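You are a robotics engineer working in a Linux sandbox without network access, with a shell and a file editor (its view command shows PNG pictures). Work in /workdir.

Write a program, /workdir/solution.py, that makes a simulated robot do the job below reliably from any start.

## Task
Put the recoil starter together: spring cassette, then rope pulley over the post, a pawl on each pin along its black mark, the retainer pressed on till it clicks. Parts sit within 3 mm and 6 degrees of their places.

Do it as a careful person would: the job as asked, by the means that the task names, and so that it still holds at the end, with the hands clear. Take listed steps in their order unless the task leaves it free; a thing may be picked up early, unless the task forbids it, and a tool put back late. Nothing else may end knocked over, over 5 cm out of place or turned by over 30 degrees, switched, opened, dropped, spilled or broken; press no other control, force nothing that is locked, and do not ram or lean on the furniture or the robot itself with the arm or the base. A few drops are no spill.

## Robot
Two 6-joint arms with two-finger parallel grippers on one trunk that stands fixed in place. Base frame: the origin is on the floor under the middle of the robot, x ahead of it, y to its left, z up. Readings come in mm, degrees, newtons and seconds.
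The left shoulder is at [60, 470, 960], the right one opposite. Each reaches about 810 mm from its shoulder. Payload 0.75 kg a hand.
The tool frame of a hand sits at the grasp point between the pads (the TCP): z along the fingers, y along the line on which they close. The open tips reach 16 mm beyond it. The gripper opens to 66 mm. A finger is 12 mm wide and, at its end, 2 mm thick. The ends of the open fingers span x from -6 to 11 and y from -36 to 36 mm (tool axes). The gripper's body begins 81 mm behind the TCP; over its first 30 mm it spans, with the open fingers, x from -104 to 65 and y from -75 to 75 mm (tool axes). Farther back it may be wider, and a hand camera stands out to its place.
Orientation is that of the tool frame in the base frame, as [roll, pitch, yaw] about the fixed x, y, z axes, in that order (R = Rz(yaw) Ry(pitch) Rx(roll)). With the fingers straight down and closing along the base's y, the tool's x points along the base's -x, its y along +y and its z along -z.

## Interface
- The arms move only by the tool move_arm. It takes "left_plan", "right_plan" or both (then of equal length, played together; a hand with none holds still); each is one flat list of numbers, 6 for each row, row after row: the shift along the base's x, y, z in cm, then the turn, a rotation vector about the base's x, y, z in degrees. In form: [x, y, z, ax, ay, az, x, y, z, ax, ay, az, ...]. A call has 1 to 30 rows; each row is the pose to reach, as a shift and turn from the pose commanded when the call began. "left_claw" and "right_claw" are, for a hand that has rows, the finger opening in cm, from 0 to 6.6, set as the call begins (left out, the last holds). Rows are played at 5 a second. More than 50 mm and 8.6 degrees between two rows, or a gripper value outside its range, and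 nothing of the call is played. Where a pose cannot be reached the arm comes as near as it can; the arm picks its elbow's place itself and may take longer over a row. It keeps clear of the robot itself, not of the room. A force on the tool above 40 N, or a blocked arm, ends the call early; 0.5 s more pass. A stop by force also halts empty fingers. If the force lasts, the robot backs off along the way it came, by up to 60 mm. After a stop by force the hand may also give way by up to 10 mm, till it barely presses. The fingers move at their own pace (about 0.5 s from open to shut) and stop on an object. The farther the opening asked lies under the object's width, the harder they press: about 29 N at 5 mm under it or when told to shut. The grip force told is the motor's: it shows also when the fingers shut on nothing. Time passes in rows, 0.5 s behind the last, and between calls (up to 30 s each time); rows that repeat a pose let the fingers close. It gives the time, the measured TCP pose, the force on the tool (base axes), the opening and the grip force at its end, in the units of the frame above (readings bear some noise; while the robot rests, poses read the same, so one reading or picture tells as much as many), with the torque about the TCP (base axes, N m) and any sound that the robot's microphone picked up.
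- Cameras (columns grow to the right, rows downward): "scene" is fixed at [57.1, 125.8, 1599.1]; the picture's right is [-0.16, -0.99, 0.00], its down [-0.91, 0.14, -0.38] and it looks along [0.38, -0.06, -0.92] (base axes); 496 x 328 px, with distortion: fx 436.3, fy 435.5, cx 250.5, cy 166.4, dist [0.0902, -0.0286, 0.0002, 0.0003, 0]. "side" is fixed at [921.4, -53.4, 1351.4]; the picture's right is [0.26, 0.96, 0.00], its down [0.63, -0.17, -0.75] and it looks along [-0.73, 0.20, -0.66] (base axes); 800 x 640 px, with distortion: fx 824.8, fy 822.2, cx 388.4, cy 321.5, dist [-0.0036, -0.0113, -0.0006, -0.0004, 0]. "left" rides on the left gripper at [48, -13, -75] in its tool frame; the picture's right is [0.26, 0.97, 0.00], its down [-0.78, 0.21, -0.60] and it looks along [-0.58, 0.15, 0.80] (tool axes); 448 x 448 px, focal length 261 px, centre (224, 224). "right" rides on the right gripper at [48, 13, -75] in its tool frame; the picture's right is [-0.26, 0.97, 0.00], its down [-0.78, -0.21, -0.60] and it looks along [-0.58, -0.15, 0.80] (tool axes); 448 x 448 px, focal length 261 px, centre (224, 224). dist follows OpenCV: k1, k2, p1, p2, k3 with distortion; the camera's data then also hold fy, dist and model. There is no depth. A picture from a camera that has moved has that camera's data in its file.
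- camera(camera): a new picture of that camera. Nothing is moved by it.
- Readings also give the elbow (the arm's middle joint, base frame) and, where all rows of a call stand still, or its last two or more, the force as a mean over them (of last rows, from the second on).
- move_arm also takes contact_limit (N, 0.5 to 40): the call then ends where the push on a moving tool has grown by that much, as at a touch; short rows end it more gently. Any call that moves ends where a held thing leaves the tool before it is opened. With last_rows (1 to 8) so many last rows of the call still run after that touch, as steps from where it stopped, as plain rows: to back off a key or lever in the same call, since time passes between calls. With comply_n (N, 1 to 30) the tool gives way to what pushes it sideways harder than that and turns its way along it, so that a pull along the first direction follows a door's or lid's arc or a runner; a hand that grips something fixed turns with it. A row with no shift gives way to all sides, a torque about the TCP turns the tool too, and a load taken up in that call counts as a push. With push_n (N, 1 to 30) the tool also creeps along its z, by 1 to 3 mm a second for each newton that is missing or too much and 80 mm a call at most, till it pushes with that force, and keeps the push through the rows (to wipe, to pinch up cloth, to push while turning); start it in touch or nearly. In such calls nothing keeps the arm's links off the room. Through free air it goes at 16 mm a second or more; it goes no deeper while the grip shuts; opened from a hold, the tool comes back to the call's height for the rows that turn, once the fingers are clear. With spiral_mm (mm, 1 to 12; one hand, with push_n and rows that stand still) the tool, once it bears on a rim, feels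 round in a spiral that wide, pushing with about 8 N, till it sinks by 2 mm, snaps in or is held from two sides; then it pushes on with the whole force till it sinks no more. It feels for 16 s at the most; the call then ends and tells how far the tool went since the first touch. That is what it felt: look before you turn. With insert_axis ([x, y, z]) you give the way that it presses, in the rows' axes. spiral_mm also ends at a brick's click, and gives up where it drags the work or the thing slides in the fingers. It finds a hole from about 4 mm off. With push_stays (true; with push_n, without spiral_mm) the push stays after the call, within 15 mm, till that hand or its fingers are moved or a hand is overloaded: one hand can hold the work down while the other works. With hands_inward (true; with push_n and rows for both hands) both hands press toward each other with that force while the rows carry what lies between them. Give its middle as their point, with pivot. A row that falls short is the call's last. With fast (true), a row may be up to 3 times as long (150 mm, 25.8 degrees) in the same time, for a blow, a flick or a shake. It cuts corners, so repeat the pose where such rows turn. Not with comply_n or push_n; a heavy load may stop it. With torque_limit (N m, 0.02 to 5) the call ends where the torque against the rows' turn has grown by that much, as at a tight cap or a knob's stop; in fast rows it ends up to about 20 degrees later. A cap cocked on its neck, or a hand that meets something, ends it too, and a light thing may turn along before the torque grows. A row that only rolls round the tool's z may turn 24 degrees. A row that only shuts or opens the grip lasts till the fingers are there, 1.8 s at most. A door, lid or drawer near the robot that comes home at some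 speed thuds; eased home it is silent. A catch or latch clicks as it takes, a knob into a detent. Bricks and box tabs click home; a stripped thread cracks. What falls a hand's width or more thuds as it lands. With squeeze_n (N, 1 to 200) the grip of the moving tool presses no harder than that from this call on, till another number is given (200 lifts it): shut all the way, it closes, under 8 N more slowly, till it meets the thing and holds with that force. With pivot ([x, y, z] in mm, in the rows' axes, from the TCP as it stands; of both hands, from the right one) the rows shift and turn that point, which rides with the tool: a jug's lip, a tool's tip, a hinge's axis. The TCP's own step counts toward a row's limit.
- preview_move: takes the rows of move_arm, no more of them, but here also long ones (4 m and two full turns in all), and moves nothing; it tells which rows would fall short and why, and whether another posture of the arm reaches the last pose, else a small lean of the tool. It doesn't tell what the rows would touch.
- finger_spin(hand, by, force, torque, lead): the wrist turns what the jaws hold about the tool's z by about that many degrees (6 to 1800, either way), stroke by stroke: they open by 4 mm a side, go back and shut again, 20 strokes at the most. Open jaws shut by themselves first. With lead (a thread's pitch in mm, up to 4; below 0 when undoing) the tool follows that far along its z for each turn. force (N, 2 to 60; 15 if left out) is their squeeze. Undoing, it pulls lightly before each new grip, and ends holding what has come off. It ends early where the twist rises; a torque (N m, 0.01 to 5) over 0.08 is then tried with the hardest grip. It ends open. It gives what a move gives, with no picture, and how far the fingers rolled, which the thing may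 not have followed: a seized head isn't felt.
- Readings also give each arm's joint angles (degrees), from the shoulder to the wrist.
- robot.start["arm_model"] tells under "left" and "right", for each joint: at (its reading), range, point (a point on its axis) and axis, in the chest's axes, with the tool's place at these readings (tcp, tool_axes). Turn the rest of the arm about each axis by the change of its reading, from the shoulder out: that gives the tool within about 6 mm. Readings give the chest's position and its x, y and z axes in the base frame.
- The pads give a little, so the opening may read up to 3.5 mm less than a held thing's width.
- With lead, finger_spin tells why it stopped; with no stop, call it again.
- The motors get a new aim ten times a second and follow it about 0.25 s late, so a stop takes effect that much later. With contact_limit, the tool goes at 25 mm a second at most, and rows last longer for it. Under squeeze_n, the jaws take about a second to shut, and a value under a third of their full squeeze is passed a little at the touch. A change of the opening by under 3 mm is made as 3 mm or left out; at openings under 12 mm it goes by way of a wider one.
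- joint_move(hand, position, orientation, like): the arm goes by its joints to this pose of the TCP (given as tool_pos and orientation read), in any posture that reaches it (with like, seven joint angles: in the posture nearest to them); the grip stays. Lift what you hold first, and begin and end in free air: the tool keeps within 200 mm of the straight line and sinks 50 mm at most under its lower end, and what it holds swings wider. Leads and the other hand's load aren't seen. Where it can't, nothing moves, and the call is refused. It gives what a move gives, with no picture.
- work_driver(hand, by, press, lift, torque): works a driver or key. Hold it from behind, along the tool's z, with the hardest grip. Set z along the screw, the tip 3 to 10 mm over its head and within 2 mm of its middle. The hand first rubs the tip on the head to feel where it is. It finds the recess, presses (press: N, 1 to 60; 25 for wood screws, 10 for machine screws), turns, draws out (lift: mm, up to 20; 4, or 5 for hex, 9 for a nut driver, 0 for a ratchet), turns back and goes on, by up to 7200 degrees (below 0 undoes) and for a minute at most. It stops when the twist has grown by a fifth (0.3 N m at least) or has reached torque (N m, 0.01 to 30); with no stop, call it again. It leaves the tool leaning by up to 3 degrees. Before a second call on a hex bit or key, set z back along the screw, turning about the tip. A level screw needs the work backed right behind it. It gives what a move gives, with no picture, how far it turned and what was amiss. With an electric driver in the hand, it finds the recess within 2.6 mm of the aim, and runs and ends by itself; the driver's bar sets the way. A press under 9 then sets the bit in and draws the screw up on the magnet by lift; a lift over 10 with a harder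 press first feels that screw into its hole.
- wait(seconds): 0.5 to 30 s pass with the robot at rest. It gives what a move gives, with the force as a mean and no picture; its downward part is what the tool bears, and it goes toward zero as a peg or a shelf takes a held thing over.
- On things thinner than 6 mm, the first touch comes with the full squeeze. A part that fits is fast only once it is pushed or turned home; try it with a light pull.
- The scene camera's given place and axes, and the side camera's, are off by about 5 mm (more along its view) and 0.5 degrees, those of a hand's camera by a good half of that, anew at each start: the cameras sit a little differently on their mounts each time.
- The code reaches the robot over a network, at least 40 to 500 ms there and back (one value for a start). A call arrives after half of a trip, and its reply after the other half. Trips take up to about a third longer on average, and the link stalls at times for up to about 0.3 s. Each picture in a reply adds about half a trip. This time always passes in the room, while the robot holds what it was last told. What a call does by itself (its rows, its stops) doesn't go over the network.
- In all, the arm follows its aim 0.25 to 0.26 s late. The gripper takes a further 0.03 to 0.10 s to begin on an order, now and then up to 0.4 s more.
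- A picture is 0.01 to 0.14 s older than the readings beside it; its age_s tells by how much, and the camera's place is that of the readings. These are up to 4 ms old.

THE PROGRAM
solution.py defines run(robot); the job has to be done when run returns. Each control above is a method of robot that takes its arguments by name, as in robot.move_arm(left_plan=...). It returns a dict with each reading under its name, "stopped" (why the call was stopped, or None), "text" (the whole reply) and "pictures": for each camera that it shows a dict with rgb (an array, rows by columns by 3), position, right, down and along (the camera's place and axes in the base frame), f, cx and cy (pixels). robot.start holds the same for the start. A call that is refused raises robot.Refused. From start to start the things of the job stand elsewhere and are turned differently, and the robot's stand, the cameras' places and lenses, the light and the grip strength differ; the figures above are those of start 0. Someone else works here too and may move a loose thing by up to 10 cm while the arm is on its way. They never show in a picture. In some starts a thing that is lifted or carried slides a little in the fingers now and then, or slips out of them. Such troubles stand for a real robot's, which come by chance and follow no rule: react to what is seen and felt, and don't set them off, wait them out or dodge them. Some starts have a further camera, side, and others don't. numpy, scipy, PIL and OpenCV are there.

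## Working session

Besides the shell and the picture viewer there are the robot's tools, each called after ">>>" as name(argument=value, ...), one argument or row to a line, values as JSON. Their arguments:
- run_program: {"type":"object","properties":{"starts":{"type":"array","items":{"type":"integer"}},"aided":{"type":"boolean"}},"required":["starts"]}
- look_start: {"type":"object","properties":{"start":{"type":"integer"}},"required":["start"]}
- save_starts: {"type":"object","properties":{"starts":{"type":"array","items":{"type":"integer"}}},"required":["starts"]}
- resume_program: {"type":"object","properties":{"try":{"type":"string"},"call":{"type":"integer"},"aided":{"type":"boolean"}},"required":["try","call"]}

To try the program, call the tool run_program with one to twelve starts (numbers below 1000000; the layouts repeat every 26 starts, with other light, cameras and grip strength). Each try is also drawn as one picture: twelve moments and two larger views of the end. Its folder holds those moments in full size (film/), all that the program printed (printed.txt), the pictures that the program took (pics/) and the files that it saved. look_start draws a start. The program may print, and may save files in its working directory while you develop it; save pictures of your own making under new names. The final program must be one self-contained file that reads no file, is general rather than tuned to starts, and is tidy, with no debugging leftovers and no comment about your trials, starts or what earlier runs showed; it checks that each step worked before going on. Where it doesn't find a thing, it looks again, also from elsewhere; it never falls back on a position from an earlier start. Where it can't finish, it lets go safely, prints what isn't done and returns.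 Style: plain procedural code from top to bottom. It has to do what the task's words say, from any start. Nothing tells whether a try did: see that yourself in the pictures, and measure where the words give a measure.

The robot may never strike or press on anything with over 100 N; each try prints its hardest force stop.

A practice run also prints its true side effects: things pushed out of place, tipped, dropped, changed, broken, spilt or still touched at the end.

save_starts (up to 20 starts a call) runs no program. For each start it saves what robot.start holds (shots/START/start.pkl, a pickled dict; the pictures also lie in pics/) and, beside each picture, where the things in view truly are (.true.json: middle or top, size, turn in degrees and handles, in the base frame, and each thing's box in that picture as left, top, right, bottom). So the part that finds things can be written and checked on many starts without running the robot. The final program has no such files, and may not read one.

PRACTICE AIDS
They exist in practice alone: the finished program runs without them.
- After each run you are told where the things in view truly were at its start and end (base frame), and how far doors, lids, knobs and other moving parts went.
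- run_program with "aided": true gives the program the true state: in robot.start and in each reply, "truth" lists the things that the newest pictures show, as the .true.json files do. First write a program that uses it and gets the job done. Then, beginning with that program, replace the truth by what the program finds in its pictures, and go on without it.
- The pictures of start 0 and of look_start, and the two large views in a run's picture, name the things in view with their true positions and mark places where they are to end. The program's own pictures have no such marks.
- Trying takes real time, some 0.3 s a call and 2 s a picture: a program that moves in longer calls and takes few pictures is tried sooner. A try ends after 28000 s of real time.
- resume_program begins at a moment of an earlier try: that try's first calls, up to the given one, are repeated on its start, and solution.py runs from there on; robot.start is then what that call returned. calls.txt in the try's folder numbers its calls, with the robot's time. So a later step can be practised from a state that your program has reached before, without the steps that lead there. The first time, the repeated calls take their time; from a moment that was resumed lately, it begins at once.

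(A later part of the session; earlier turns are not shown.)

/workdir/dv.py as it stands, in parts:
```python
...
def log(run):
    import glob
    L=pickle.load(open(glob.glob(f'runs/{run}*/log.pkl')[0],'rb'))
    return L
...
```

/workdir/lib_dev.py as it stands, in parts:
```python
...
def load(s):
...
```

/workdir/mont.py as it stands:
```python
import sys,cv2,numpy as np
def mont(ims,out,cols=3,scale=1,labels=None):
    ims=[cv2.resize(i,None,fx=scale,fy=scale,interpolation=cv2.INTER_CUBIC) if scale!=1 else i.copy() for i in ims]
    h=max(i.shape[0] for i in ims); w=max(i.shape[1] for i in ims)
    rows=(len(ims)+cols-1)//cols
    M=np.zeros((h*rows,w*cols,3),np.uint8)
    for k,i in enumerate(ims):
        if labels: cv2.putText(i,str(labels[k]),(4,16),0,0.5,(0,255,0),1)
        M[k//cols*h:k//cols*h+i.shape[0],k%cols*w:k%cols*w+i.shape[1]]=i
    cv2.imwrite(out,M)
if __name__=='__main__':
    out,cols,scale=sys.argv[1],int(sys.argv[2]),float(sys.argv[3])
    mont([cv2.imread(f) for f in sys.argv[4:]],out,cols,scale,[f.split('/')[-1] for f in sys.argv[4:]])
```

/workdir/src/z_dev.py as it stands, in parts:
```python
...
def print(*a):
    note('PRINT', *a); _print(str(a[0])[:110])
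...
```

>>> run_program(
  starts=[218,219,220,221,222,223,224,225,226,227,228,229],
)

```text
start 218: the program ran to its end; ended at 583 s after 323 calls; force stops 0; side effects: none; picture: runs/063_start218/film.png
truly, at the start (base frame, mm): starter housing middle [298.0, -79.0, 729.0], turned -142.0 degrees; spring cassette middle [437.0, 88.0, 707.0], turned 24.0 degrees; rope pulley middle [299.0, 122.0, 718.0], turned -94.0 degrees; starter pawl middle [525.0, 122.0, 706.0], turned 49.0 degrees; starter pawl middle [443.0, 17.0, 706.0], turned 31.0 degrees; retainer middle [441.0, -186.0, 709.0], turned 103.0 degrees; fuel bottle cap middle [600.0, 150.0, 886.0], turned -90.0 degrees; hose clips carton middle [565.0, -155.0, 737.0], turned -76.0 degrees; fuel bottle middle [600.0, 150.0, 797.0], turned -90.0 degrees; funnel middle [620.0, 10.0, 752.0], turned -90.0 degrees
truly, at the end (base frame, mm): starter housing middle [299.0, -79.0, 729.0], turned -141.0 degrees; spring cassette middle [293.0, -71.0, 711.0], turned -26.0 degrees; rope pulley middle [292.0, -70.0, 732.0], turned -55.0 degrees; starter pawl middle [277.0, -61.0, 743.0], turned 138.0 degrees; starter pawl middle [307.0, -78.0, 743.0], turned -45.0 degrees; retainer middle [292.0, -71.0, 756.0], turned 126.0 degrees
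Trouble: the left hand does not get to its goal.
The starter is assembled.

start 219: the program ran to its end; ended at 406 s after 273 calls; force stops 0; side effects: none; picture: runs/063_start219/film.png
truly, at the start (base frame, mm): starter housing middle [331.0, 30.0, 729.0], turned 48.0 degrees; spring cassette middle [342.0, 250.0, 707.0], turned -158.0 degrees; rope pulley middle [395.0, 158.0, 718.0], turned 46.0 degrees; starter pawl middle [454.0, -43.0, 706.0], turned 164.0 degrees; starter pawl middle [411.0, -99.0, 706.0], turned -21.0 degrees; retainer middle [507.0, 65.0, 709.0], turned 29.0 degrees; fuel bottle cap middle [389.0, 389.0, 886.0], turned -45.0 degrees; fuel bottle middle [389.0, 389.0, 797.0], turned -45.0 degrees; funnel middle [502.0, 304.0, 752.0], turned -45.0 degrees; hose clips carton middle [580.0, 149.0, 737.0], turned -31.0 degrees
truly, at the end (base frame, mm): starter housing middle [326.0, 28.0, 729.0], turned 47.0 degrees; spring cassette middle [334.0, 20.0, 711.0], turned -167.0 degrees; rope pulley middle [335.0, 21.0, 732.0], turned 33.0 degrees; starter pawl middle [326.0, 7.0, 743.0], turned -136.0 degrees; starter pawl middle [344.0, 36.0, 743.0], turned 46.0 degrees; retainer middle [334.0, 21.0, 756.0], turned -24.0 degrees; fuel bottle cap middle [389.0, 389.0, 886.0], turned -45.0 degrees; fuel bottle middle [389.0, 389.0, 797.0], turned -45.0 degrees; index card middle [389.0, 672.0, 703.0], turned -39.0 degrees; parts scale tare button middle [558.0, 494.0, 721.0], slid to -0.0 (shut 0.0, open 2.0); parts scale middle [580.0, 594.0, 711.0], turned -45.0 degrees
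truly, parts that move: parts scale tare button slides from 0 (shut) to 2 (open) mm: -0 at the start, -0 to -0 on the way, -0 at the end
The starter is assembled.

start 220: the program ran to its end; ended at 681 s after 383 calls; force stops 0; side effects: none; picture: runs/063_start220/film.png
truly, at the start (base frame, mm): starter housing middle [499.0, -124.0, 729.0], turned 38.0 degrees; spring cassette middle [435.0, 223.0, 707.0], turned 137.0 degrees; rope pulley middle [377.0, 97.0, 718.0], turned 124.0 degrees; starter pawl middle [553.0, 131.0, 706.0], turned 101.0 degrees; starter pawl middle [528.0, 76.0, 706.0], turned 129.0 degrees; retainer middle [572.0, -29.0, 709.0], turned 37.0 degrees; fuel bottle cap middle [530.0, 318.0, 886.0], turned -45.0 degrees; fuel bottle middle [530.0, 318.0, 797.0], turned -45.0 degrees; funnel middle [643.0, 233.0, 752.0], turned -45.0 degrees
truly, at the end (base frame, mm): starter housing middle [500.0, -125.0, 729.0], turned 38.0 degrees; spring cassette middle [507.0, -133.0, 711.0], turned 26.0 degrees; rope pulley middle [506.0, -132.0, 732.0], turned 99.0 degrees; starter pawl middle [496.0, -118.0, 743.0], turned 111.0 degrees; starter pawl middle [516.0, -146.0, 743.0], turned -69.0 degrees; retainer middle [506.0, -133.0, 756.0], turned 35.0 degrees; fuel bottle cap middle [530.0, 318.0, 886.0], turned -45.0 degrees; index card middle [530.0, 601.0, 703.0], turned -39.0 degrees; ink pad middle [452.0, 763.0, 710.0], turned -45.0 degrees; fuel bottle middle [530.0, 318.0, 797.0], turned -45.0 degrees
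truly, parts that move: parts scale tare button slides from 0 (shut) to 2 (open) mm: -0 at the start, -0 to -0 on the way, -0 at the end
The starter is assembled.

start 221: the program ran to its end; ended at 746 s after 470 calls; force stops 0; side effects: none; picture: runs/063_start221/film.png
truly, at the start (base frame, mm): starter housing middle [455.0, 186.0, 729.0], turned -45.0 degrees; spring cassette middle [433.0, 359.0, 707.0], turned 103.0 degrees; rope pulley middle [343.0, 277.0, 718.0], turned 123.0 degrees; starter pawl middle [547.0, 146.0, 706.0], turned 43.0 degrees; starter pawl middle [456.0, -58.0, 706.0], turned 129.0 degrees; retainer middle [452.0, 20.0, 709.0], turned -52.0 degrees; fuel bottle cap middle [460.0, 460.0, 886.0], turned -45.0 degrees; fuel bottle middle [460.0, 460.0, 797.0], turned -45.0 degrees; funnel middle [573.0, 375.0, 752.0], turned -45.0 degrees; parts scale tare button middle [629.0, 565.0, 721.0], slid to -0.0 (shut 0.0, open 2.0); hose clips carton middle [651.0, 219.0, 737.0], turned -31.0 degrees
truly, at the end (base frame, mm): starter housing middle [403.0, 149.0, 729.0], turned -40.0 degrees; spring cassette middle [396.0, 141.0, 711.0], turned 98.0 degrees; rope pulley middle [396.0, 141.0, 732.0], turned 48.0 degrees; starter pawl middle [401.0, 157.0, 743.0], turned 58.0 degrees; starter pawl middle [391.0, 124.0, 743.0], turned -122.0 degrees; retainer middle [396.0, 141.0, 756.0], turned -62.0 degrees; fuel bottle cap middle [460.0, 460.0, 886.0], turned -45.0 degrees; fuel bottle middle [460.0, 460.0, 797.0], turned -45.0 degrees; index card middle [460.0, 742.0, 703.0], turned -39.0 degrees; parts scale tare button middle [629.0, 565.0, 721.0], slid to -0.0 (shut 0.0, open 2.0); funnel middle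 [573.0, 375.0, 752.0], turned -45.0 degrees
truly, parts that move: parts scale tare button slides from 0 (shut) to 2 (open) mm: -0 at the start, -0 to -0 on the way, -0 at the end
Trouble: the left arm was stopped: stopped in row 10 (left hand): the held thing left the tool; the commanded 
Trouble: the left arm was stopped: stopped in row 8 (left hand): the held thing left the tool; the commanded p
Trouble: the left arm was stopped: stopped in row 9 (left hand): the held thing left the tool; the commanded p
The starter is assembled.

start 222: the program ran to its end; ended at 481 s after 314 calls; force stops 0; side effects: none; picture: runs/063_start222/film.png
truly, at the start (base frame, mm): starter housing middle [402.0, -50.0, 729.0], turned 32.0 degrees; spring cassette middle [437.0, 129.0, 707.0], turned -6.0 degrees; rope pulley middle [309.0, 160.0, 718.0], turned -51.0 degrees; starter pawl middle [559.0, -58.0, 706.0], turned 132.0 degrees; starter pawl middle [513.0, 53.0, 706.0], turned -77.0 degrees; retainer middle [466.0, -193.0, 709.0], turned 112.0 degrees; fuel bottle cap middle [460.0, 318.0, 886.0], turned -45.0 degrees; fuel bottle middle [460.0, 318.0, 797.0], turned -45.0 degrees; funnel middle [573.0, 233.0, 752.0], turned -45.0 degrees; parts scale tare button middle [629.0, 424.0, 721.0], slid to -0.0 (shut 0.0, open 2.0); hose clips carton middle [651.0, 78.0, 737.0], turned -31.0 degrees; measuring jug middle [813.0, 290.0, 774.0], turned 55.0 degrees
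truly, at the end (base frame, mm): starter housing middle [402.0, -48.0, 729.0], turned 32.0 degrees; spring cassette middle [407.0, -58.0, 711.0], turned -19.0 degrees; rope pulley middle [408.0, -57.0, 732.0], turned 153.0 degrees; starter pawl middle [425.0, -58.0, 743.0], turned -17.0 degrees; starter pawl middle [391.0, -57.0, 743.0], turned 165.0 degrees; retainer middle [407.0, -57.0, 756.0], turned 116.0 degrees; fuel bottle cap middle [460.0, 318.0, 886.0], turned -45.0 degrees; index card middle [460.0, 601.0, 703.0], turned -39.0 degrees; fuel bottle middle [460.0, 318.0, 797.0], turned -45.0 degrees
truly, parts that move: parts scale tare button slides from 0 (shut) to 2 (open) mm: -0 at the start, -0 to -0 on the way, -0 at the end
The starter is assembled.

start 223: the program ran to its end; ended at 564 s after 314 calls; force stops 0; side effects: none; picture: runs/063_start223/film.png
truly, at the start (base frame, mm): starter housing middle [403.0, -40.0, 729.0], turned -90.0 degrees; spring cassette middle [468.0, 128.0, 707.0], turned -77.0 degrees; rope pulley middle [269.0, 71.0, 718.0], turned 91.0 degrees; starter pawl middle [409.0, -144.0, 706.0], turned -41.0 degrees; starter pawl middle [529.0, 47.0, 706.0], turned -173.0 degrees; retainer middle [261.0, -68.0, 709.0], turned 137.0 degrees; fuel bottle cap middle [600.0, 150.0, 886.0], turned -90.0 degrees; fuel bottle middle [600.0, 150.0, 797.0], turned -90.0 degrees; hose clips carton middle [565.0, -155.0, 737.0], turned -76.0 degrees; funnel middle [620.0, 10.0, 752.0], turned -90.0 degrees
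truly, at the end (base frame, mm): starter housing middle [404.0, -39.0, 729.0], turned -89.0 degrees; spring cassette middle [394.0, -39.0, 711.0], turned -108.0 degrees; rope pulley middle [393.0, -40.0, 732.0], turned -164.0 degrees; starter pawl middle [406.0, -29.0, 743.0], turned 29.0 degrees; starter pawl middle [380.0, -51.0, 743.0], turned -153.0 degrees; retainer middle [394.0, -39.0, 756.0], turned 128.0 degrees; spark plugs carton middle [565.0, 725.0, 729.0], turned -99.0 degrees
truly, parts that move: parts scale tare button slides from 0 (shut) to 2 (open) mm: -0 at the start, -0 to -0 on the way, -0 at the end
Trouble: the cassette is not where it was.
Trouble: the right arm was stopped: stopped in row 11 (right hand): the held thing left the tool; the commande
Trouble: the left arm was stopped: stopped in row 6 (left hand): the held thing left the tool; the commanded p
The starter is assembled.

start 224: the program ran to its end; ended at 484 s after 292 calls; force stops 0; side effects: none; picture: runs/063_start224/film.png
truly, at the start (base frame, mm): starter housing middle [444.0, 116.0, 729.0], turned -46.0 degrees; spring cassette middle [233.0, 141.0, 707.0], turned -94.0 degrees; rope pulley middle [380.0, -25.0, 718.0], turned -58.0 degrees; starter pawl middle [346.0, 245.0, 706.0], turned 161.0 degrees; starter pawl middle [500.0, 17.0, 706.0], turned 107.0 degrees; retainer middle [565.0, 62.0, 709.0], turned -123.0 degrees; fuel bottle cap middle [460.0, 389.0, 886.0], turned -45.0 degrees; fuel bottle middle [460.0, 389.0, 797.0], turned -45.0 degrees; funnel middle [573.0, 304.0, 752.0], turned -45.0 degrees; hose clips carton middle [651.0, 148.0, 737.0], turned -31.0 degrees; parts scale tare button middle [629.0, 494.0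, 721.0], slid to -0.0 (shut 0.0, open 2.0); measuring jug middle [813.0, 361.0, 774.0], turned 55.0 degrees; parts scale middle [651.0, 594.0, 711.0], turned -45.0 degrees
truly, at the end (base frame, mm): starter housing middle [441.0, 117.0, 729.0], turned -48.0 degrees; spring cassette middle [433.0, 110.0, 711.0], turned -51.0 degrees; rope pulley middle [432.0, 110.0, 732.0], turned 11.0 degrees; starter pawl middle [418.0, 100.0, 743.0], turned -157.0 degrees; starter pawl middle [446.0, 120.0, 743.0], turned 25.0 degrees; retainer middle [433.0, 110.0, 756.0], turned 75.0 degrees; fuel bottle cap middle [460.0, 389.0, 886.0], turned -45.0 degrees; fuel bottle middle [460.0, 389.0, 797.0], turned -45.0 degrees; index card middle [460.0, 672.0, 703.0], turned -39.0 degrees
truly, parts that move: parts scale tare button slides from 0 (shut) to 2 (open) mm: -0 at the start, -0 to -0 on the way, -0 at the end
The starter is assembled.

start 225: the program ran to its end; ended at 794 s after 388 calls; force stops 0; side effects: none; picture: runs/063_start225/film.png
truly, at the start (base frame, mm): starter housing middle [499.0, 3.0, 729.0], turned -132.0 degrees; spring cassette middle [336.0, 215.0, 707.0], turned 85.0 degrees; rope pulley middle [389.0, 119.0, 718.0], turned -45.0 degrees; starter pawl middle [382.0, -100.0, 706.0], turned 41.0 degrees; starter pawl middle [501.0, -136.0, 706.0], turned -175.0 degrees; retainer middle [621.0, -62.0, 709.0], turned -146.0 degrees; fuel bottle cap middle [460.0, 318.0, 886.0], turned -45.0 degrees; fuel bottle middle [460.0, 318.0, 797.0], turned -45.0 degrees; funnel middle [573.0, 233.0, 752.0], turned -45.0 degrees; hose clips carton middle [651.0, 78.0, 737.0], turned -31.0 degrees
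truly, at the end (base frame, mm): starter housing middle [497.0, 2.0, 729.0], turned -130.0 degrees; spring cassette middle [489.0, 8.0, 711.0], turned -47.0 degrees; rope pulley middle [490.0, 9.0, 732.0], turned -141.0 degrees; starter pawl middle [497.0, 24.0, 743.0], turned 51.0 degrees; starter pawl middle [483.0, -7.0, 743.0], turned -130.0 degrees; retainer middle [489.0, 8.0, 756.0], turned 162.0 degrees; fuel bottle cap middle [460.0, 318.0, 886.0], turned -45.0 degrees; index card middle [460.0, 601.0, 703.0], turned -39.0 degrees; ink pad middle [382.0, 763.0, 710.0], turned -45.0 degrees; fuel bottle middle [460.0, 318.0, 797.0], turned -45.0 degrees
truly, parts that move: parts scale tare button slides from 0 (shut) to 2 (open) mm: -0 at the start, -0 to -0 on the way, -0 at the end
Trouble: the cassette is not where it was.
Trouble: the left arm was stopped: stopped in row 8 (left hand): the held thing left the tool; the commanded p
The starter is assembled.

start 226: the program ran to its end; ended at 750 s after 398 calls; force stops 0; side effects: none; picture: runs/063_start226/film.png
truly, at the start (base frame, mm): starter housing middle [490.0, 80.0, 729.0], turned -45.0 degrees; spring cassette middle [388.0, 253.0, 707.0], turned -135.0 degrees; rope pulley middle [331.0, 172.0, 718.0], turned -24.0 degrees; starter pawl middle [481.0, -142.0, 706.0], turned -95.0 degrees; starter pawl middle [267.0, 55.0, 706.0], turned -104.0 degrees; retainer middle [365.0, 16.0, 709.0], turned -17.0 degrees; fuel bottle cap middle [495.0, 354.0, 886.0], turned -45.0 degrees; fuel bottle middle [495.0, 354.0, 797.0], turned -45.0 degrees; funnel middle [608.0, 269.0, 752.0], turned -45.0 degrees; parts scale tare button middle [664.0, 459.0, 721.0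], slid to -0.0 (shut 0.0, open 2.0)
truly, at the end (base frame, mm): starter housing middle [491.0, 79.0, 729.0], turned -45.0 degrees; spring cassette middle [483.0, 71.0, 711.0], turned 180.0 degrees; rope pulley middle [484.0, 71.0, 732.0], turned 63.0 degrees; starter pawl middle [484.0, 88.0, 743.0], turned 74.0 degrees; starter pawl middle [483.0, 54.0, 743.0], turned -106.0 degrees; retainer middle [483.0, 71.0, 756.0], turned -8.0 degrees; fuel bottle cap middle [495.0, 354.0, 886.0], turned -45.0 degrees; fuel bottle middle [495.0, 354.0, 797.0], turned -45.0 degrees; index card middle [495.0, 636.0, 703.0], turned -39.0 degrees
truly, parts that move: parts scale tare button slides from 0 (shut) to 2 (open) mm: -0 at the start, -0 to -0 on the way, -0 at the end
The starter is assembled.

start 227: the program ran to its end; ended at 586 s after 351 calls; force stops 0; side effects: none; picture: runs/063_start227/film.png
truly, at the start (base frame, mm): starter housing middle [435.0, 108.0, 729.0], turned -59.0 degrees; spring cassette middle [591.0, 54.0, 707.0], turned -47.0 degrees; rope pulley middle [270.0, 317.0, 718.0], turned -132.0 degrees; starter pawl middle [378.0, -15.0, 706.0], turned 22.0 degrees; starter pawl middle [419.0, -76.0, 706.0], turned -125.0 degrees; retainer middle [579.0, -29.0, 709.0], turned -44.0 degrees; fuel bottle cap middle [459.0, 389.0, 886.0], turned -45.0 degrees; fuel bottle middle [459.0, 389.0, 797.0], turned -45.0 degrees; funnel middle [573.0, 304.0, 752.0], turned -45.0 degrees; hose clips carton middle [650.0, 149.0, 737.0], turned -31.0 degrees; parts scale tare button middle [628.0, 495.0, 721.0], slid to -0.0 (shut 0.0, open 2.0); measuring jug middle [813.0, 361.0, 774.0], turned 55.0 degrees; parts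 scale middle [650.0, 594.0, 711.0], turned -45.0 degrees
truly, at the end (base frame, mm): starter housing middle [434.0, 110.0, 729.0], turned -59.0 degrees; spring cassette middle [425.0, 104.0, 711.0], turned 151.0 degrees; rope pulley middle [424.0, 104.0, 732.0], turned -133.0 degrees; starter pawl middle [430.0, 120.0, 743.0], turned 60.0 degrees; starter pawl middle [419.0, 88.0, 743.0], turned -121.0 degrees; retainer middle [425.0, 105.0, 756.0], turned -58.0 degrees; fuel bottle cap middle [459.0, 389.0, 886.0], turned -45.0 degrees; fuel bottle middle [459.0, 389.0, 797.0], turned -45.0 degrees; index card middle [459.0, 672.0, 703.0], turned -39.0 degrees; ink pad middle [381.0, 834.0, 710.0], turned -45.0 degrees
truly, parts that move: parts scale tare button slides from 0 (shut) to 2 (open) mm: -0 at the start, -0 to -0 on the way, -0 at the end
The starter is assembled.

start 228: the program ran to its end; ended at 398 s after 254 calls; force stops 0; side effects: none; picture: runs/063_start228/film.png
truly, at the start (base frame, mm): starter housing middle [444.0, 28.0, 729.0], turned 20.0 degrees; spring cassette middle [342.0, 284.0, 707.0], turned 145.0 degrees; rope pulley middle [285.0, 136.0, 718.0], turned 43.0 degrees; starter pawl middle [390.0, 213.0, 706.0], turned 150.0 degrees; starter pawl middle [266.0, 0.0, 706.0], turned -36.0 degrees; retainer middle [411.0, -137.0, 709.0], turned -145.0 degrees; fuel bottle cap middle [424.0, 354.0, 886.0], turned -45.0 degrees; fuel bottle middle [424.0, 354.0, 797.0], turned -45.0 degrees; funnel middle [537.0, 269.0, 752.0], turned -45.0 degrees; hose clips carton middle [615.0, 113.0, 737.0], turned -31.0 degrees
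truly, at the end (base frame, mm): starter housing middle [441.0, 29.0, 729.0], turned 19.0 degrees; spring cassette middle [444.0, 20.0, 711.0], turned 45.0 degrees; rope pulley middle [443.0, 19.0, 732.0], turned -160.0 degrees; starter pawl middle [431.0, 7.0, 743.0], turned -148.0 degrees; starter pawl middle [455.0, 31.0, 743.0], turned 34.0 degrees; retainer middle [444.0, 19.0, 756.0], turned -135.0 degrees; fuel bottle cap middle [424.0, 354.0, 886.0], turned -45.0 degrees; fuel bottle middle [424.0, 354.0, 797.0], turned -45.0 degrees; parts scale middle [615.0, 559.0, 711.0], turned -45.0 degrees
truly, parts that move: parts scale tare button slides from 0 (shut) to 2 (open) mm: -0 at the start, -0 to -0 on the way, -0 at the end
The starter is assembled.

start 229: the program ran to its end; ended at 522 s after 384 calls; force stops 0; side effects: none; picture: runs/063_start229/film.png
truly, at the start (base frame, mm): starter housing middle [502.0, 143.0, 729.0], turned -44.0 degrees; spring cassette middle [339.0, 145.0, 707.0], turned 70.0 degrees; rope pulley middle [453.0, -25.0, 718.0], turned 61.0 degrees; starter pawl middle [556.0, 19.0, 706.0], turned 141.0 degrees; starter pawl middle [550.0, 58.0, 706.0], turned 119.0 degrees; retainer middle [404.0, 284.0, 709.0], turned 173.0 degrees; fuel bottle cap middle [495.0, 424.0, 886.0], turned -45.0 degrees; fuel bottle middle [495.0, 424.0, 797.0], turned -45.0 degrees; funnel middle [608.0, 339.0, 752.0], turned -45.0 degrees; hose clips carton middle [686.0, 184.0, 737.0], turned -31.0 degrees
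truly, at the end (base frame, mm): starter housing middle [502.0, 143.0, 729.0], turned -44.0 degrees; spring cassette middle [495.0, 136.0, 711.0], turned 65.0 degrees; rope pulley middle [495.0, 135.0, 732.0], turned 92.0 degrees; starter pawl middle [503.0, 119.0, 743.0], turned -78.0 degrees; starter pawl middle [487.0, 149.0, 743.0], turned 106.0 degrees; retainer middle [495.0, 135.0, 756.0], turned 163.0 degrees; fuel bottle cap middle [495.0, 424.0, 886.0], turned -45.0 degrees; fuel bottle middle [495.0, 424.0, 797.0], turned -45.0 degrees; index card middle [495.0, 707.0, 703.0], turned -39.0 degrees
truly, parts that move: parts scale tare button slides from 0 (shut) to 2 (open) mm: -0 at the start, -0 to -0 on the way, -0 at the end
Trouble: the left arm was stopped: stopped in row 8 (left hand): the held thing left the tool; the commanded p
Trouble: the pawl lies badly in the fingers.
The starter is assembled.
```

```bash
cd /workdir && cat q.sh r.sh; grep -n -B14 -A10 "does not get" runs/063_start218/notes.txt | cut -c1-220; cat src/b_move.py
```

```text
#!/bin/bash
for r in "$@"; do echo "== $r"; grep -E '^(PLAN|DROP|RESCUE|  ASKEW|PRINT|INSTALL|PINCH|  (ROLL|MARKS|LOWERED|CHECK|UNSETTLED|width)|   HEARD|real|view 4)' runs/$r/notes.txt | tr -s ' ' | cut -c1-170; done
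#!/bin/bash
grep -vE '^    (z|way) |^  (housing q|pulley|by pawl|pawl on|lined|held|loose|push|\[.*(aim|pinch|held|open|after))|^ (clutter|survey)|^(mount|view)' runs/$1*/notes.txt | tr -s ' ' | cut -c1-170 | sed -n "${2:-1},${3:-60}p"
155-  housing q 0.86 [-0.68 -0.04  0.11  0.02  0.03 -0.11]
156-  CHECK pulley 0.85 [-0.57 -0.12  0.6  -0.45  0.13  0.09]
157-INSTALL pawl call 121
158-    way 1 4.4 3
159-  [24 see_pawl t=218.5]
160-  sight pawl [446.   8.] 0 1.5 1.0 [449.76   3.8  701.37] 120.85
161-PLAN pawl 5.3 left tilt 5 w 10.5 seat [17.  0.] [-49.01  67.42  41.13  -4.21  65.46  23.33]
162-    way 0 36.51 1
163-  [25 over_pawl t=223.2]
164-  over 0.74 [ 1.67 -0.06 -0.29  0.12 -0.01  0.64] -0.92
165-  [26 over_pawl t=226.3]
166-  over 0.81 [-0.76  0.84 -1.08  0.21 -0.21 -0.71] -2.0
167-  UNSETTLED [-3.72  4.13 -5.43  1.25  0.55 -0.06]
168-
169:PRINT Trouble: the left hand does not get to its goal.
170-INSTALL pawl call 139
171-    way 0 37.81 1
172-  [27 see_pawl t=245.1]
173-  sight pawl [446.  10.] 0 1.47 0.97 [448.75   5.24 701.1 ] 120.5
174- direct 6.37 relay 1.2 easiest 0.32
175-PLAN pawl 1.2 left tilt 10 w 10.5 relay [300.  20.] [-49.56  61.59  53.71  -2.09  53.37   0.8 ]
176-    way 0 36.42 2
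177-  [28 over_pawl t=250.5]
178-  over 0.99 [-0.42 -0.03 -0.71 -0.09 -0.17  0.19] -1.61
179-  [29 over_pawl t=253.9]
# ------------------------------------------------------------------ moving an arm

def new_arm(robot, side):
    """An arm's state. offsets: true minus read joint angles; sag: commanded minus read;
    base: the shift that makes its measurements agree with the other arm's."""
    arm = SimpleNamespace(robot=robot, side=side, offsets=np.zeros(6), base=np.eye(4), sag=np.zeros(6), rests=1,
                          calibrated=False, parked=False, grasp=None, clicked=False)
    take_reading(arm, robot.start)
    arm.command = forward(side, arm.joints)
    arm.mount = arm.given_mount = inv(arm.command) @ prepare(robot.start["pictures"][side]).camera
    return arm


def take_reading(arm, reply):
    turn = Rotation.from_euler("xyz", reply[arm.side + "_orientation"], degrees=True)
    arm.joints = backward(arm.side, rigid(turn.as_matrix(), reply[arm.side + "_tool_pos"]))
    arm.opening = reply[arm.side + "_gripper_width"]
    sounds = reply.get("text", "").partition("heard")[2]
    arm.clicked |= "snap" in sounds or "click" in sounds
    arm.reply = reply


def steady_joints(arm):
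    """The joint readings without the wrist's tremor round its command."""
    return np.r_[arm.joints[:3], (backward(arm.side, arm.command) - arm.sag)[3:]]


def tool_at(arm, q):
    """Where the tool truly is when the joints read so."""
    return arm.base @ forward(arm.side, q + arm.offsets)


def tool_of(arm):
    return tool_at(arm, arm.joints)


def joints_for(arm, tool):
    """What the joints read when the tool truly has this pose."""
    return backward(arm.side, inv(arm.base) @ tool) - arm.offsets


def send(arm, commands, **options):
    """Play commanded poses, in calls of at most 30 rows."""
    for first in range(0, len(commands), 30):
        rows, batch = [], commands[first:first + 30]
        for command in batch:
            turn = Rotation.from_matrix(command[:3, :3] @ arm.command[:3, :3].T)
            rows += [*(command[:3, 3] - arm.command[:3, 3]) / 10, *turn.as_rotvec(degrees=True)]
        reply = arm.robot.move_arm(**{arm.side + "_plan": [float(v) for v in rows]}, **options)
        take_reading(arm, reply)
        arm.command = batch[-1]
        if reply["stopped"] or "out of reach" in reply["text"]:
            hold_still(arm)
            raise Failure(f"the {arm.side} arm was stopped: {reply['stopped'] or 'out of reach'}")


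def hold_still(arm):
    """A stop leaves the commanded pose unknown: command the arm anew to stay where it is."""
    arm.command = forward(arm.side, np.clip(arm.joints + arm.sag, *FULL_RANGE))
    turn = Rotation.from_matrix(arm.command[:3, :3]).as_euler("xyz", degrees=True)
    take_reading(arm, arm.robot.joint_move(hand=arm.side, position=arm.command[:3, 3].tolist(),
                                           orientation=turn.tolist(), like=arm.reply[arm.side + "_joint angles"]))


def follow(arm, path, free=True):
    """Run through joint angles, leading each joint by its friction and its sag.
    In free air, the sag is learnt anew from where the joints come to rest."""
    start = last = arm.joints
    way, commands = np.zeros(6), [arm.command]
    for q in path:
        moving = np.abs(q - last) > 0.04
        way, last = np.where(moving, np.sign(q - last), way), np.where(moving, q, last)
        command = forward(arm.side, np.clip(q + arm.sag + way * FRICTION, *FULL_RANGE))
        change = to_vector(inv(commands[-1]) @ command)
        rows = int(max(norm(change[:3]) / 45, norm(change[3:]) / 8)) + 1
        commands += [commands[-1] @ from_vector(change * (k + 1) / rows) for k in range(rows)]
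    send(arm, commands[1:])
    note.moves.append((arm.side, start, path, way, backward(arm.side, arm.command), arm.joints, free))
    if free:
        if norm((tool_of(arm) - tool_at(arm, path[-1]))[:3, 3]) > 35:
            hold_still(arm)
            raise Failure(f"the {arm.side} arm has fallen short")
        arm.rests = 1 if np.abs(last - start).max() > 4 else min(arm.rests + 1, 4)
        trust = np.r_[(way[:3] != 0) * max(0.7, 1 / arm.rests), [1 / arm.rests] * 3]
        arm.sag += trust * (backward(arm.side, arm.command) - arm.joints - way * FRICTION - arm.sag)
        arm.sag = arm.sag.clip(-MOST_SAG, MOST_SAG)


def line(side, start, goal, step=30.0):
    """Tool poses from start to goal. The wrist goes straight and the hand turns the way
    that its roll joint allows; the steps are short at both ends."""
    ends = []
    for tool in (start, goal):
        wrist = tool[:3, 3] - HAND * tool[:3, 2]
        angles = Rotation.from_matrix(tool[:3, :3] * [-1, 1, -1]).as_euler("ZYX", degrees=True)
        waist = bearing(wrist - SHOULDER[side])
        ends.append(np.r_[wrist[:2], tool[2, 3], waist + wrap(angles[0] - waist), angles[1:]])
    change = ends[1] - ends[0]
    count = int(1.5 * max(norm(change[:3]), 5 * norm(change[3:])) / step) + 2
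    shares = (1 - np.cos(np.pi * np.arange(1, count + 1) / count)) / 2
    states = ends[0] + np.outer(shares, change)
    turns = Rotation.from_euler("ZYX", states[:, 3:], degrees=True).as_matrix() * [-1, 1, -1]
    return [rigid(turn, (*(state[:2] + HAND * turn[:2, 2]), state[2]))
            for state, turn in zip(states, turns)]


def move(arm, *goals, step=30.0, free=True):
    """Go through true tool poses in straight lines."""
    stops = [tool_of(arm), *goals]
    tools = [tool for a, b in zip(stops, stops[1:]) for tool in line(arm.side, a, b, step)]
    follow(arm, [joints_for(arm, tool) for tool in tools], free)


def set_opening(arm, opening, **options):
    send(arm, [arm.command] * 3, **{arm.side + "_claw": float(opening) / 10}, **options)


def miss(arm, q, goal, point):
    """By how much a point of the tool and the tool's turn miss the goal at these joints."""
    tool = tool_at(arm, q)
    turn = Rotation.from_matrix(goal[:3, :3] @ tool[:3, :3].T).as_rotvec(degrees=True)
    return np.r_[carry_points(goal, point) - carry_points(tool, point), turn]


def effects(arm, q, point):
    """What a degree of each joint does to a point of the tool and to the tool's turn."""
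    return -np.array([miss(arm, q + unit, tool_at(arm, q), point) for unit in np.eye(6)]).T


def step_toward(arm, goal, point, across, upright):
    """Joint angles that take a point of the tool to its goal nearby. The three big joints move in
    jerks, so only those are used that are worth moving, given the errors allowed across and upright."""
    q, scale, options = steady_joints(arm), np.array([across, across, upright, 1.2, 1.2, 1.5]), []
    error, effect = miss(arm, q, goal, point) / scale, effects(arm, q, point) / scale[:, None]
    for big in product((False, True), repeat=3):
        used, change = np.array([*big, True, True, True]), np.zeros(6)
        change[used] = np.linalg.lstsq(effect[:, used], error, rcond=None)[0]
        options.append((norm(error - effect @ change) ** 2 + norm(0.1 * effect[:, :3] * big) ** 2, change))
    return q + min(options, key=lambda option: option[0])[1]


def bears_down(arm):
    """Whether the hand presses down harder than the joints' friction can feign."""
    return arm.reply[arm.side + "_force"][2] > 20


def settle(arm, goal, point=FINGERTIP, across=1.0, upright=2.0):
    """Bring a point of the tool to its goal, within the given errors."""
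    for _ in range(8):
        error = miss(arm, steady_joints(arm), goal, point)
        if arm.rests > 2 and norm(error[:2]) < across and abs(error[2]) < upright and norm(error[3:]) < 2.2:
            return
        if bears_down(arm):
            break
        follow(arm, [step_toward(arm, goal, point, across, upright)])
    note('  UNSETTLED', miss(arm, arm.joints, goal, point))
    if norm(miss(arm, arm.joints, goal, point)[:3]) > 6:
        raise Failure(f"the {arm.side} hand does not get to its goal")


def lower(arm, goal, point, beyond, entry=0.0):
    """Let a point of the tool straight down until it is so far beyond its goal, or is held up.
    The shoulder sinks in jerks, so the other joints are set for the height of entry, where
    the aim has to be exact. Gives the height at which the point is left over the goal."""
    height = wanted = -miss(arm, arm.joints, goal, point)[2]
    while height > 0.6 - beyond and wanted > height - 7 and not bears_down(arm):
        wanted -= np.clip(height + beyond, 1, 3)
        exact = max(entry, height - 5) if height > entry - 1.5 else max(0, height - 1.5)
        q = step_toward(arm, raised(goal, exact), point, 0.5, 1.0)
        q[1] += (wanted + miss(arm, q, goal, point)[2]) / effects(arm, q, point)[2, 1]
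        follow(arm, [q], free=False)
        height = -miss(arm, arm.joints, goal, point)[2]
        note('    z', wanted, -miss(arm, arm.joints, goal, point)[:3], arm.reply[arm.side + '_force'], arm.opening)
    return height


def relax(arm):
    """Stop pressing, and stay."""
    tremor = np.clip(arm.joints - steady_joints(arm), -0.3, 0.3)
    send(arm, [forward(arm.side, arm.joints - tremor + arm.sag)] * 2)
```

```bash
cd /workdir && cat dv.py | head -40; cat > _t.py <<'E'
import pickle,numpy as np
np.set_printoptions(precision=1,suppress=True,linewidth=200)
L=pickle.load(open('runs/063_start218/log.pkl','rb'))
print(type(L),len(L),type(L[0]))
E
python _t.py; sed -n 120,142p runs/063_start218/calls.txt | cut -c1-200
```

```text
import sys,pickle,cv2,numpy as np
import solution as s
from solution import *
from mont import mont
from builtins import print
np.set_printoptions(precision=2,suppress=True,linewidth=200)
def log(run):
    import glob
    L=pickle.load(open(glob.glob(f'runs/{run}*/log.pkl')[0],'rb'))
    return L
def full(p):
    r,g,b=cv2.split((p.rgb.astype(np.float32)/255)**2.2); p.channels=[(r+g+b)/3,r-(g+b)/2,r-2*b]; return p
def crop(p,items,centre=None,half=70,z=4,gam=.8):
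    im=cv2.resize((255*(p.rgb[:,:,::-1]/255)**gam).astype(np.uint8),None,fx=z,fy=z,interpolation=cv2.INTER_CUBIC)
    for (kind,T),col in zip(items,[(0,255,0),(255,0,255),(255,255,0),(0,0,255)]):
        for u in edges_in_view(p,kind,T)[1]: cv2.circle(im,tuple(np.round(((u+.5)*z-.5)*16).astype(int)),16,col,-1,cv2.LINE_AA,4)
    c=project(p,items[0][1],[0,0,5]) if centre is None else centre
    x,y=np.clip(np.round(c).astype(int),half,448-half)
    return im[(y-half)*z:(y+half)*z,(x-half)*z:(x+half)*z].copy()
<class 'list'> 65 <class 'tuple'>
120 214.1 s move_arm
121 214.4 s camera
122 218.5 s move_arm
123 218.7 s camera
124 220.8 s move_arm
125 223.2 s move_arm
126 223.4 s camera
127 226.3 s move_arm
128 226.5 s camera
129 229.1 s move_arm
130 230.2 s move_arm
131 231.2 s move_arm
132 232.1 s move_arm
133 233.1 s move_arm
134 234.1 s move_arm
135 235.0 s move_arm
136 236.0 s move_arm
137 236.9 s move_arm
138 238.5 s move_arm
139 241.4 s move_arm
140 243.8 s move_arm
141 245.1 s move_arm
142 245.3 s camera
```

```bash
cd /workdir && cat src/z_dev.py; ./q.sh 063_start221 063_start229 | head -120
```

```text
import pickle, time, traceback, os
np.set_printoptions(precision=2, suppress=True, linewidth=200)
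LOG, NOTES, T0 = [], [], time.time()
def note(*a):
    NOTES.append(' '.join(str(np.round(x, 2) if isinstance(x, (float, np.floating, np.ndarray)) else x) for x in a))
note.moves = []
def keep(name, arm, picture):
    LOG.append((name, arm.side, SimpleNamespace(**{k: v for k, v in vars(picture).items() if k != 'channels'}), tool_of(arm), arm.opening, arm.grasp and arm.grasp.prior, snap(WORLD[0])))
    note(f'  [{len(LOG) - 1} {name} t={arm.reply["time"]}]')
def snap(world):
    robot = world.robot
    world.robot = None
    for arm in world.arms: arm.robot = None; arm.reply = {k: v for k, v in arm.reply.items() if k != 'pictures'}
    data = pickle.dumps(world)
    world.robot = robot
    for arm in world.arms: arm.robot = robot
    return data
class Counted:
    def __init__(self, robot): self._r, self.n = robot, 0
    def __getattr__(self, name):
        value = getattr(self._r, name)
        if name in ('start', 'Refused'): return value
        def call(**k):
            self.n += 1
            reply = value(**k)
            heard = [l for l in reply['text'].split('\n') if l.startswith(('heard', 'stopped'))]
            if heard: note('   HEARD', self.n, reply.get('time'), heard)
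            return reply
        return call
_run, _print, _new_world, _install, WORLD = run, print, new_world, install, []
def print(*a):
    note('PRINT', *a); _print(str(a[0])[:110])
def new_world(robot):
    if robot.start['time'] > 1:
        path = open('/workdir/resume.txt').read().strip()
        world = pickle.load(open('/workdir/runs/' + path, 'rb')); world.robot = robot
        robot.n = int(path.split('_')[-1][:-4])
        for arm in world.arms: arm.robot = robot
        if world.clutter.shape[1] == 4: world.clutter = np.c_[world.clutter, [-np.inf] * len(world.clutter)]
    else:
        world = _new_world(robot)
    WORLD.append(world)
    return world
def install(world, kind):
    open(f'w_{kind}_{world.robot.n}.pkl', 'wb').write(snap(world))
    note('INSTALL', kind, 'call', world.robot.n)
    if kind == 'pawl' and DROPS.get('edge') and world.failures == 0: on_edge(world, DROPS['edge'].pop(0))
    if kind == 'pawl' and DROPS.get('grips'): return try_grips(world)
    _install(world, kind)
def try_grips(world):
    while DROPS['grips']:
        risk, tilt = DROPS['grips'].pop(0)
        thing = find(world, 'pawl')
        arm = handiest_arm(world, thing.pose[:2, 3]); use(world, arm); thing = find(world, 'pawl')
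        world.failures = 0
        grip = min([g for g in grips('pawl', False) if abs(g.risk - risk) < 0.05], key=lambda g: min(pick_price(world, arm, thing, g), 999) + abs(g.tilt - tilt))
        note('TRY', grip.risk, grip.tilt, yaw_of(grip.pose), pick_price(world, arm, thing, grip))
        take(world, arm, thing, grip)
        note('RESULT', to_vector(grip.shut @ arm.grasp.pose))
        solids = cylinders(others(world, thing))
        nxt = DROPS['grips'][0] if DROPS['grips'] else (risk, tilt)
        nexts = [g for g in grips('pawl', False) if abs(g.risk - nxt[0]) < 0.05 and g.tilt == nxt[1]]
        spots = sorted(free_spots(world, thing), key=lambda s: abs(distance(arm, s) - (470 + 4 * max(nxt[1], 0))))[:8]
        frame = min([pose((*s, BENCH_HEIGHT), y) for s in spots for y in range(0, 360, 15)], key=lambda f: cost(world, arm, f @ inv(arm.grasp.pose), HAND_POINTS, solids) + min(cost(world, arm, f @ g.pose, HAND_POINTS, solids) for g in nexts) + 2 * world.chance.random())
        put_down(world, arm, frame)
    world.failures = 99; raise Failure('experiment over')
def on_edge(world, yaw):
    thing = find(world, 'pawl')
    arm = handiest_arm(world, thing.pose[:2, 3]); use(world, arm); thing = find(world, 'pawl')
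    grip = min([g for g in grips('pawl', False) if g.width > 20 and g.tilt == -35], key=lambda g: pick_price(world, arm, thing, g))
    take(world, arm, thing, grip)
    def at(spot, y):
        tool = pose((0, 0, 0), y, 180 - 45)
        return pose(np.r_[spot, BENCH_HEIGHT + 6] - carry_points(tool @ arm.grasp.pose, (7.7, 0, 4.5))) @ tool
    solids = cylinders(others(world, thing))
    tool = min([at(s, y) for s in free_spots(world, thing) for y in range(0, 360, 20)], key=lambda t: cost(world, arm, t, HAND_POINTS, solids) + yaw * world.chance.random())
    held = tool @ arm.grasp.pose; spot = held[:2, 3]
    note('DROP edge', spot, lean_of(held))
    put_down(world, arm, tool @ arm.grasp.pose)
    thing.pose = pose((*spot, BENCH_HEIGHT))
    open(f'w_edge_{world.robot.n}.pkl', 'wb').write(snap(world))
DROPS = eval(open('/workdir/drops.txt').read() or '{}')
_insert = insert
def insert(world, arm, base, place):
    thing = arm.grasp.thing
    if not DROPS.get(thing.kind): return _insert(world, arm, base, place)
    r, way, height, side = DROPS[thing.kind].pop(0)
    tool = base.pose @ place @ inv(arm.grasp.pose)
    if r is None: spot = min(free_spots(world, thing), key=lambda s: abs(distance(arm, s) - 450) + 0.2 * norm(s - thing.home[:2, 3]))
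    else: spot = world.housing.pose[:2, 3] + r * heading(way + yaw_of(base.pose @ place))
    tools = [pose(yaw=yaw) @ tool @ from_vector((0, 0, 0, side, 0, 0)) for yaw in ((0,) if r is not None else range(0, 360, 15))]
    tools = [pose(np.r_[spot, BENCH_HEIGHT + height] - (t @ arm.grasp.pose)[:3, 3]) @ t for t in tools]
    tool = min(tools, key=lambda t: cost(world, arm, t, HAND_POINTS, cylinders(others(world, thing))))
    travel(world, arm, tool)
    note('DROP', thing.kind, r, way, height, side, 'call', world.robot.n)
    set_opening(arm, min(66, arm.opening + 16))
    arm.robot.wait(seconds=1.0)
    keep('drop_' + thing.kind, arm, hand_picture(arm))
    world.failures = 0
    raise Failure('dropped for practice')
def run(robot):
    try:
        _run(Counted(robot))
    except Exception:
        note(traceback.format_exc()); raise
    finally:
        note('real', time.time() - T0, 'cpu', time.process_time())
        pickle.dump(LOG, open('log.pkl', 'wb')); pickle.dump(note.moves, open('moves.pkl', 'wb')); open('notes.txt', 'w').write('\n'.join(NOTES) + '\n')
== 063_start221
INSTALL cassette call 0
view 4 [-0. -0.11 0.37 1.53 3.07 0.14] [385.35 144.77 700.97] -39.29 misfit 1.55 base [0. 0. 1.03] -0.0
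PLAN cassette 0.92 left tilt -10 w 54.4 seat [0. 0.] [-20.42 38.17 106.05 7.7 40.55 32.3 ]
 width 54.8
 HEARD 44 113.5 ['stopped in row 10 (left hand): the held thing left the tool; the commanded pose is now the measured one']
PRINT Trouble: the left arm was stopped: stopped in row 10 (left hand): the held thing left the tool; the commanded pose is now the measured one.
INSTALL cassette call 46
PLAN cassette 2.14 left tilt -5 w 54.4 seat [0. 0.] [-28.65 39.2 102.8 -1.35 39.66 1.08]
 width 53.5
 LOWERED cassette -0.22
 CHECK cassette 0.89 [ 0.27 -0.5 0.54 0.03 -0.15 0. ]
INSTALL pulley call 93
PLAN pulley 0.58 left tilt -5 w 52.0 seat [0. 0.] [-33.47 29.92 119.73 -4.7 31.72 -18.73]
 width 51.5
 LOWERED pulley 0.25
 CHECK pulley 0.86 [-0.21 0.46 0.95 0.14 -0.01 0.02]
INSTALL pawl call 140
PLAN pawl 1.49 left tilt 5 w 10.5 seat [-17. 0.] [-33.32 63.32 50.47 -3.85 58.33 24.95]
 width 10.9
 LOWERED pawl 1.63
 ROLL -1.84 height 2.02
 CHECK pawl 0.81 [-0.19 -0.72 -0.32 -0.69 0.1 -2.7 ]
INSTALL pawl call 172
PLAN pawl 7.79 left tilt 25 w 25.7 relay [480. 260.] [-53.96 65.19 50.26 1.04 36.3 -5.62]
 width 26.1
 HEARD 186 308.3 ['stopped in row 8 (left hand): the held thing left the tool; the commanded pose is now the measured one']
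PRINT Trouble: the left arm was stopped: stopped in row 8 (left hand): the held thing left the tool; the commanded pose is now the measured one.
INSTALL pawl call 189
PLAN pawl 6.23 left tilt 35 w 10.5 relay [460. 260.] [-51.66 65.36 53.78 -6.75 22.69 7.81]
 width 10.6
PLAN pawl 0.58 left tilt -5 w 10.5 seat [17. 0.] [-25.5 45.33 88.77 -5.82 46.43 -38.06]
 width 10.9
 LOWERED pawl 0.77
 ROLL 3.43 height 0.97
 ROLL 0.01 height 0.96
 CHECK pawl 0.97 [ 0.18 -0.58 -0.76 -0.41 -0.05 1.55]
INSTALL retainer call 256
PLAN retainer 1.15 left tilt 10 w 20.5 seat [0. 0.] [-49.58 59.51 57.67 -0.53 49.52 -5.26]
 MARKS 2 [ 1.65 -3.05]
PINCH 0.64 left 13.25 yaw -0.0 [-43.98 33.96 102.38 0.48 35.5 -16.2 ]
 UNSETTLED [ 0.72 -0.38 1.07 -0.14 -0.29 0.08]
 MARKS 2 [ 1.99 -3.02]
PINCH 0.63 left 13.23 yaw -0.0 [-43.95 33.95 102.38 0.41 35.5 -15.61]
 MARKS 2 [ 2.16 -0.63]
 width 20.5
 HEARD 319 514.1 ['stopped in row 9 (left hand): the held thing left the tool; the commanded pose is now the measured one']
PRINT Trouble: the left arm was stopped: stopped in row 9 (left hand): the held thing left the tool; the commanded pose is now the measured one.
INSTALL retainer call 322
PLAN retainer 1.38 left tilt 10 w 20.5 seat [0. 0.] [-51.12 60.67 55.18 5.57 52.91 -39.82]
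 MARKS 2 [ 2.36 -0.37]
PINCH 0.37 left 12.8 yaw 180.0 [-45.63 45.55 78.8 -3.03 57.15 -14.44]
 MARKS 2 [2.95 0.21]
PINCH 0.25 left 13.19 yaw 180.0 [-45.72 45.49 78.89 -2.92 57.15 -13.37]
 MARKS 2 [ 3.32 -0.08]
PINCH 0.17 left 13.43 yaw 180.0 [-45.7 45.5 78.87 -2.96 57.15 -13.75]
 MARKS 2 [ 4.48 -0.19]
PINCH -0.12 left 14.2 yaw 180.0 [-45.71 45.51 78.9 -2.96 57.11 -13.82]
 MARKS 2 [4.53 0.02]
PINCH -0.11 left 14.23 yaw 180.0 [-45.73 45.43 79.06 -2.92 57.03 -13.42]
 MARKS 2 [-1.89 -1.39]
 width 20.8
 LOWERED retainer 1.17
 HEARD 461 728.4 ['heard: snap']
 CHECK retainer 0.73 [-0.32 -0.03 0.8 0.3 -0.3 0. ]
PRINT The starter is assembled.
real 550.18 cpu 34.77
== 063_start229
INSTALL cassette call 0
view 4 [-0. -0.02 0.09 4.29 -1.17 -0.34] [505.42 148.26 700.92] -42.47 misfit 0.78 base [0. 0. 1.08] 0.0
PLAN cassette 0.36 left tilt 0 w 54.4 seat [0. 0.] [-47.56 40.36 99.86 -4.29 40.88 -2.22]
 width 54.0
 LOWERED cassette 4.05
 LOWERED cassette 0.49
 CHECK cassette 0.88 [ 0.23 -0.4 0.53 -0.04 0.03 0. ]
INSTALL pulley call 91
PLAN pulley 3.23 left tilt 20 w 52.0 seat [0. 0.] [-48.92 61.54 53.81 -8.59 46.06 11.75]
 width 52.8
 LOWERED pulley 0.21
 CHECK pulley 0.8 [-0.16 -0.41 0.62 -0.17 0.13 -0.07]
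INSTALL pawl call 136
PLAN pawl 8.27 left tilt 20 w 25.7 relay [400. 140.] [-35.89 66.75 45.72 -14.8 50.71 29.83]
 width 25.8
 HEARD 151 203.1 ['stopped in row 8 (left hand): the held thing left the tool; the commanded pose is now the measured one']
PRINT Trouble: the left arm was stopped: stopped in row 8 (left hand): the held thing left the tool; the commanded pose is now the measured one.
INSTALL pawl call 154
 ASKEW 0.95 [566.04 39.38 709.92] lean 21.07 r 123.63
RESCUE 4.27 left tilt 5 open 24.5 10.5 risk 0.71 z [ 0.37 -0.23 -0.9 ] y [0.67 0.74 0.09] gap 9.76
 width 10.6
PRINT Trouble: the pawl lies badly in the fingers.
INSTALL pawl call 190
PLAN pawl 3.49 left tilt 10 w 10.5 seat [17. 0.] [-49.24 58.29 61.49 -1.67 51.56 -12.88]
 width 10.6
 LOWERED pawl 1.51
 ROLL 0.49 height 1.73
 CHECK pawl 0.82 [-0.31 -0.63 -0.33 -0.26 0.24 -4.97]
INSTALL pawl call 221
PLAN pawl 10.23 left tilt 35 w 25.7 relay [400. 140.] [-41.08 65.52 53.64 -0.74 27.02 -5.07]
 width 25.8
PLAN pawl 0.97 left tilt 5 w 10.5 seat [-17. 0.] [-44.46 43.91 91.9 -2.46 40.44 -14.44]
 width 10.6
 LOWERED pawl 8.42
 LOWERED pawl 1.7
 ROLL 0.21 height 1.28
 CHECK pawl 0.97 [ 0.22 -0.75 -0.46 -0.77 -0.28 -1.7 ]
INSTALL retainer call 296
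PLAN retainer 0.36 left tilt 0 w 20.5 seat [0. 0.] [-26.52 35.76 108.99 -4.29 36.36 3.83]
 MARKS 2 [-6.86 -1.97]
PINCH -0.03 left 15.77 yaw -0.0 [-37.64 47.8 74.16 0.57 56.22 -55.24]
 MARKS 2 [ 7.43 -1.73]
PINCH -0.19 left 16.15 yaw -0.0 [-37.57 47.73 74.32 0.54 56.08 -54.58]
 MARKS 2 [ 2.14 -2.28]
 width 20.9
 LOWERED retainer 1.89
 HEARD 375 506.2 ['heard: snap']
 CHECK retainer 0.59 [ 0.03 -0.28 0.45 -0.7 -0.64 0. ]
PRINT The starter is assembled.
real 411.52 cpu 31.16
```

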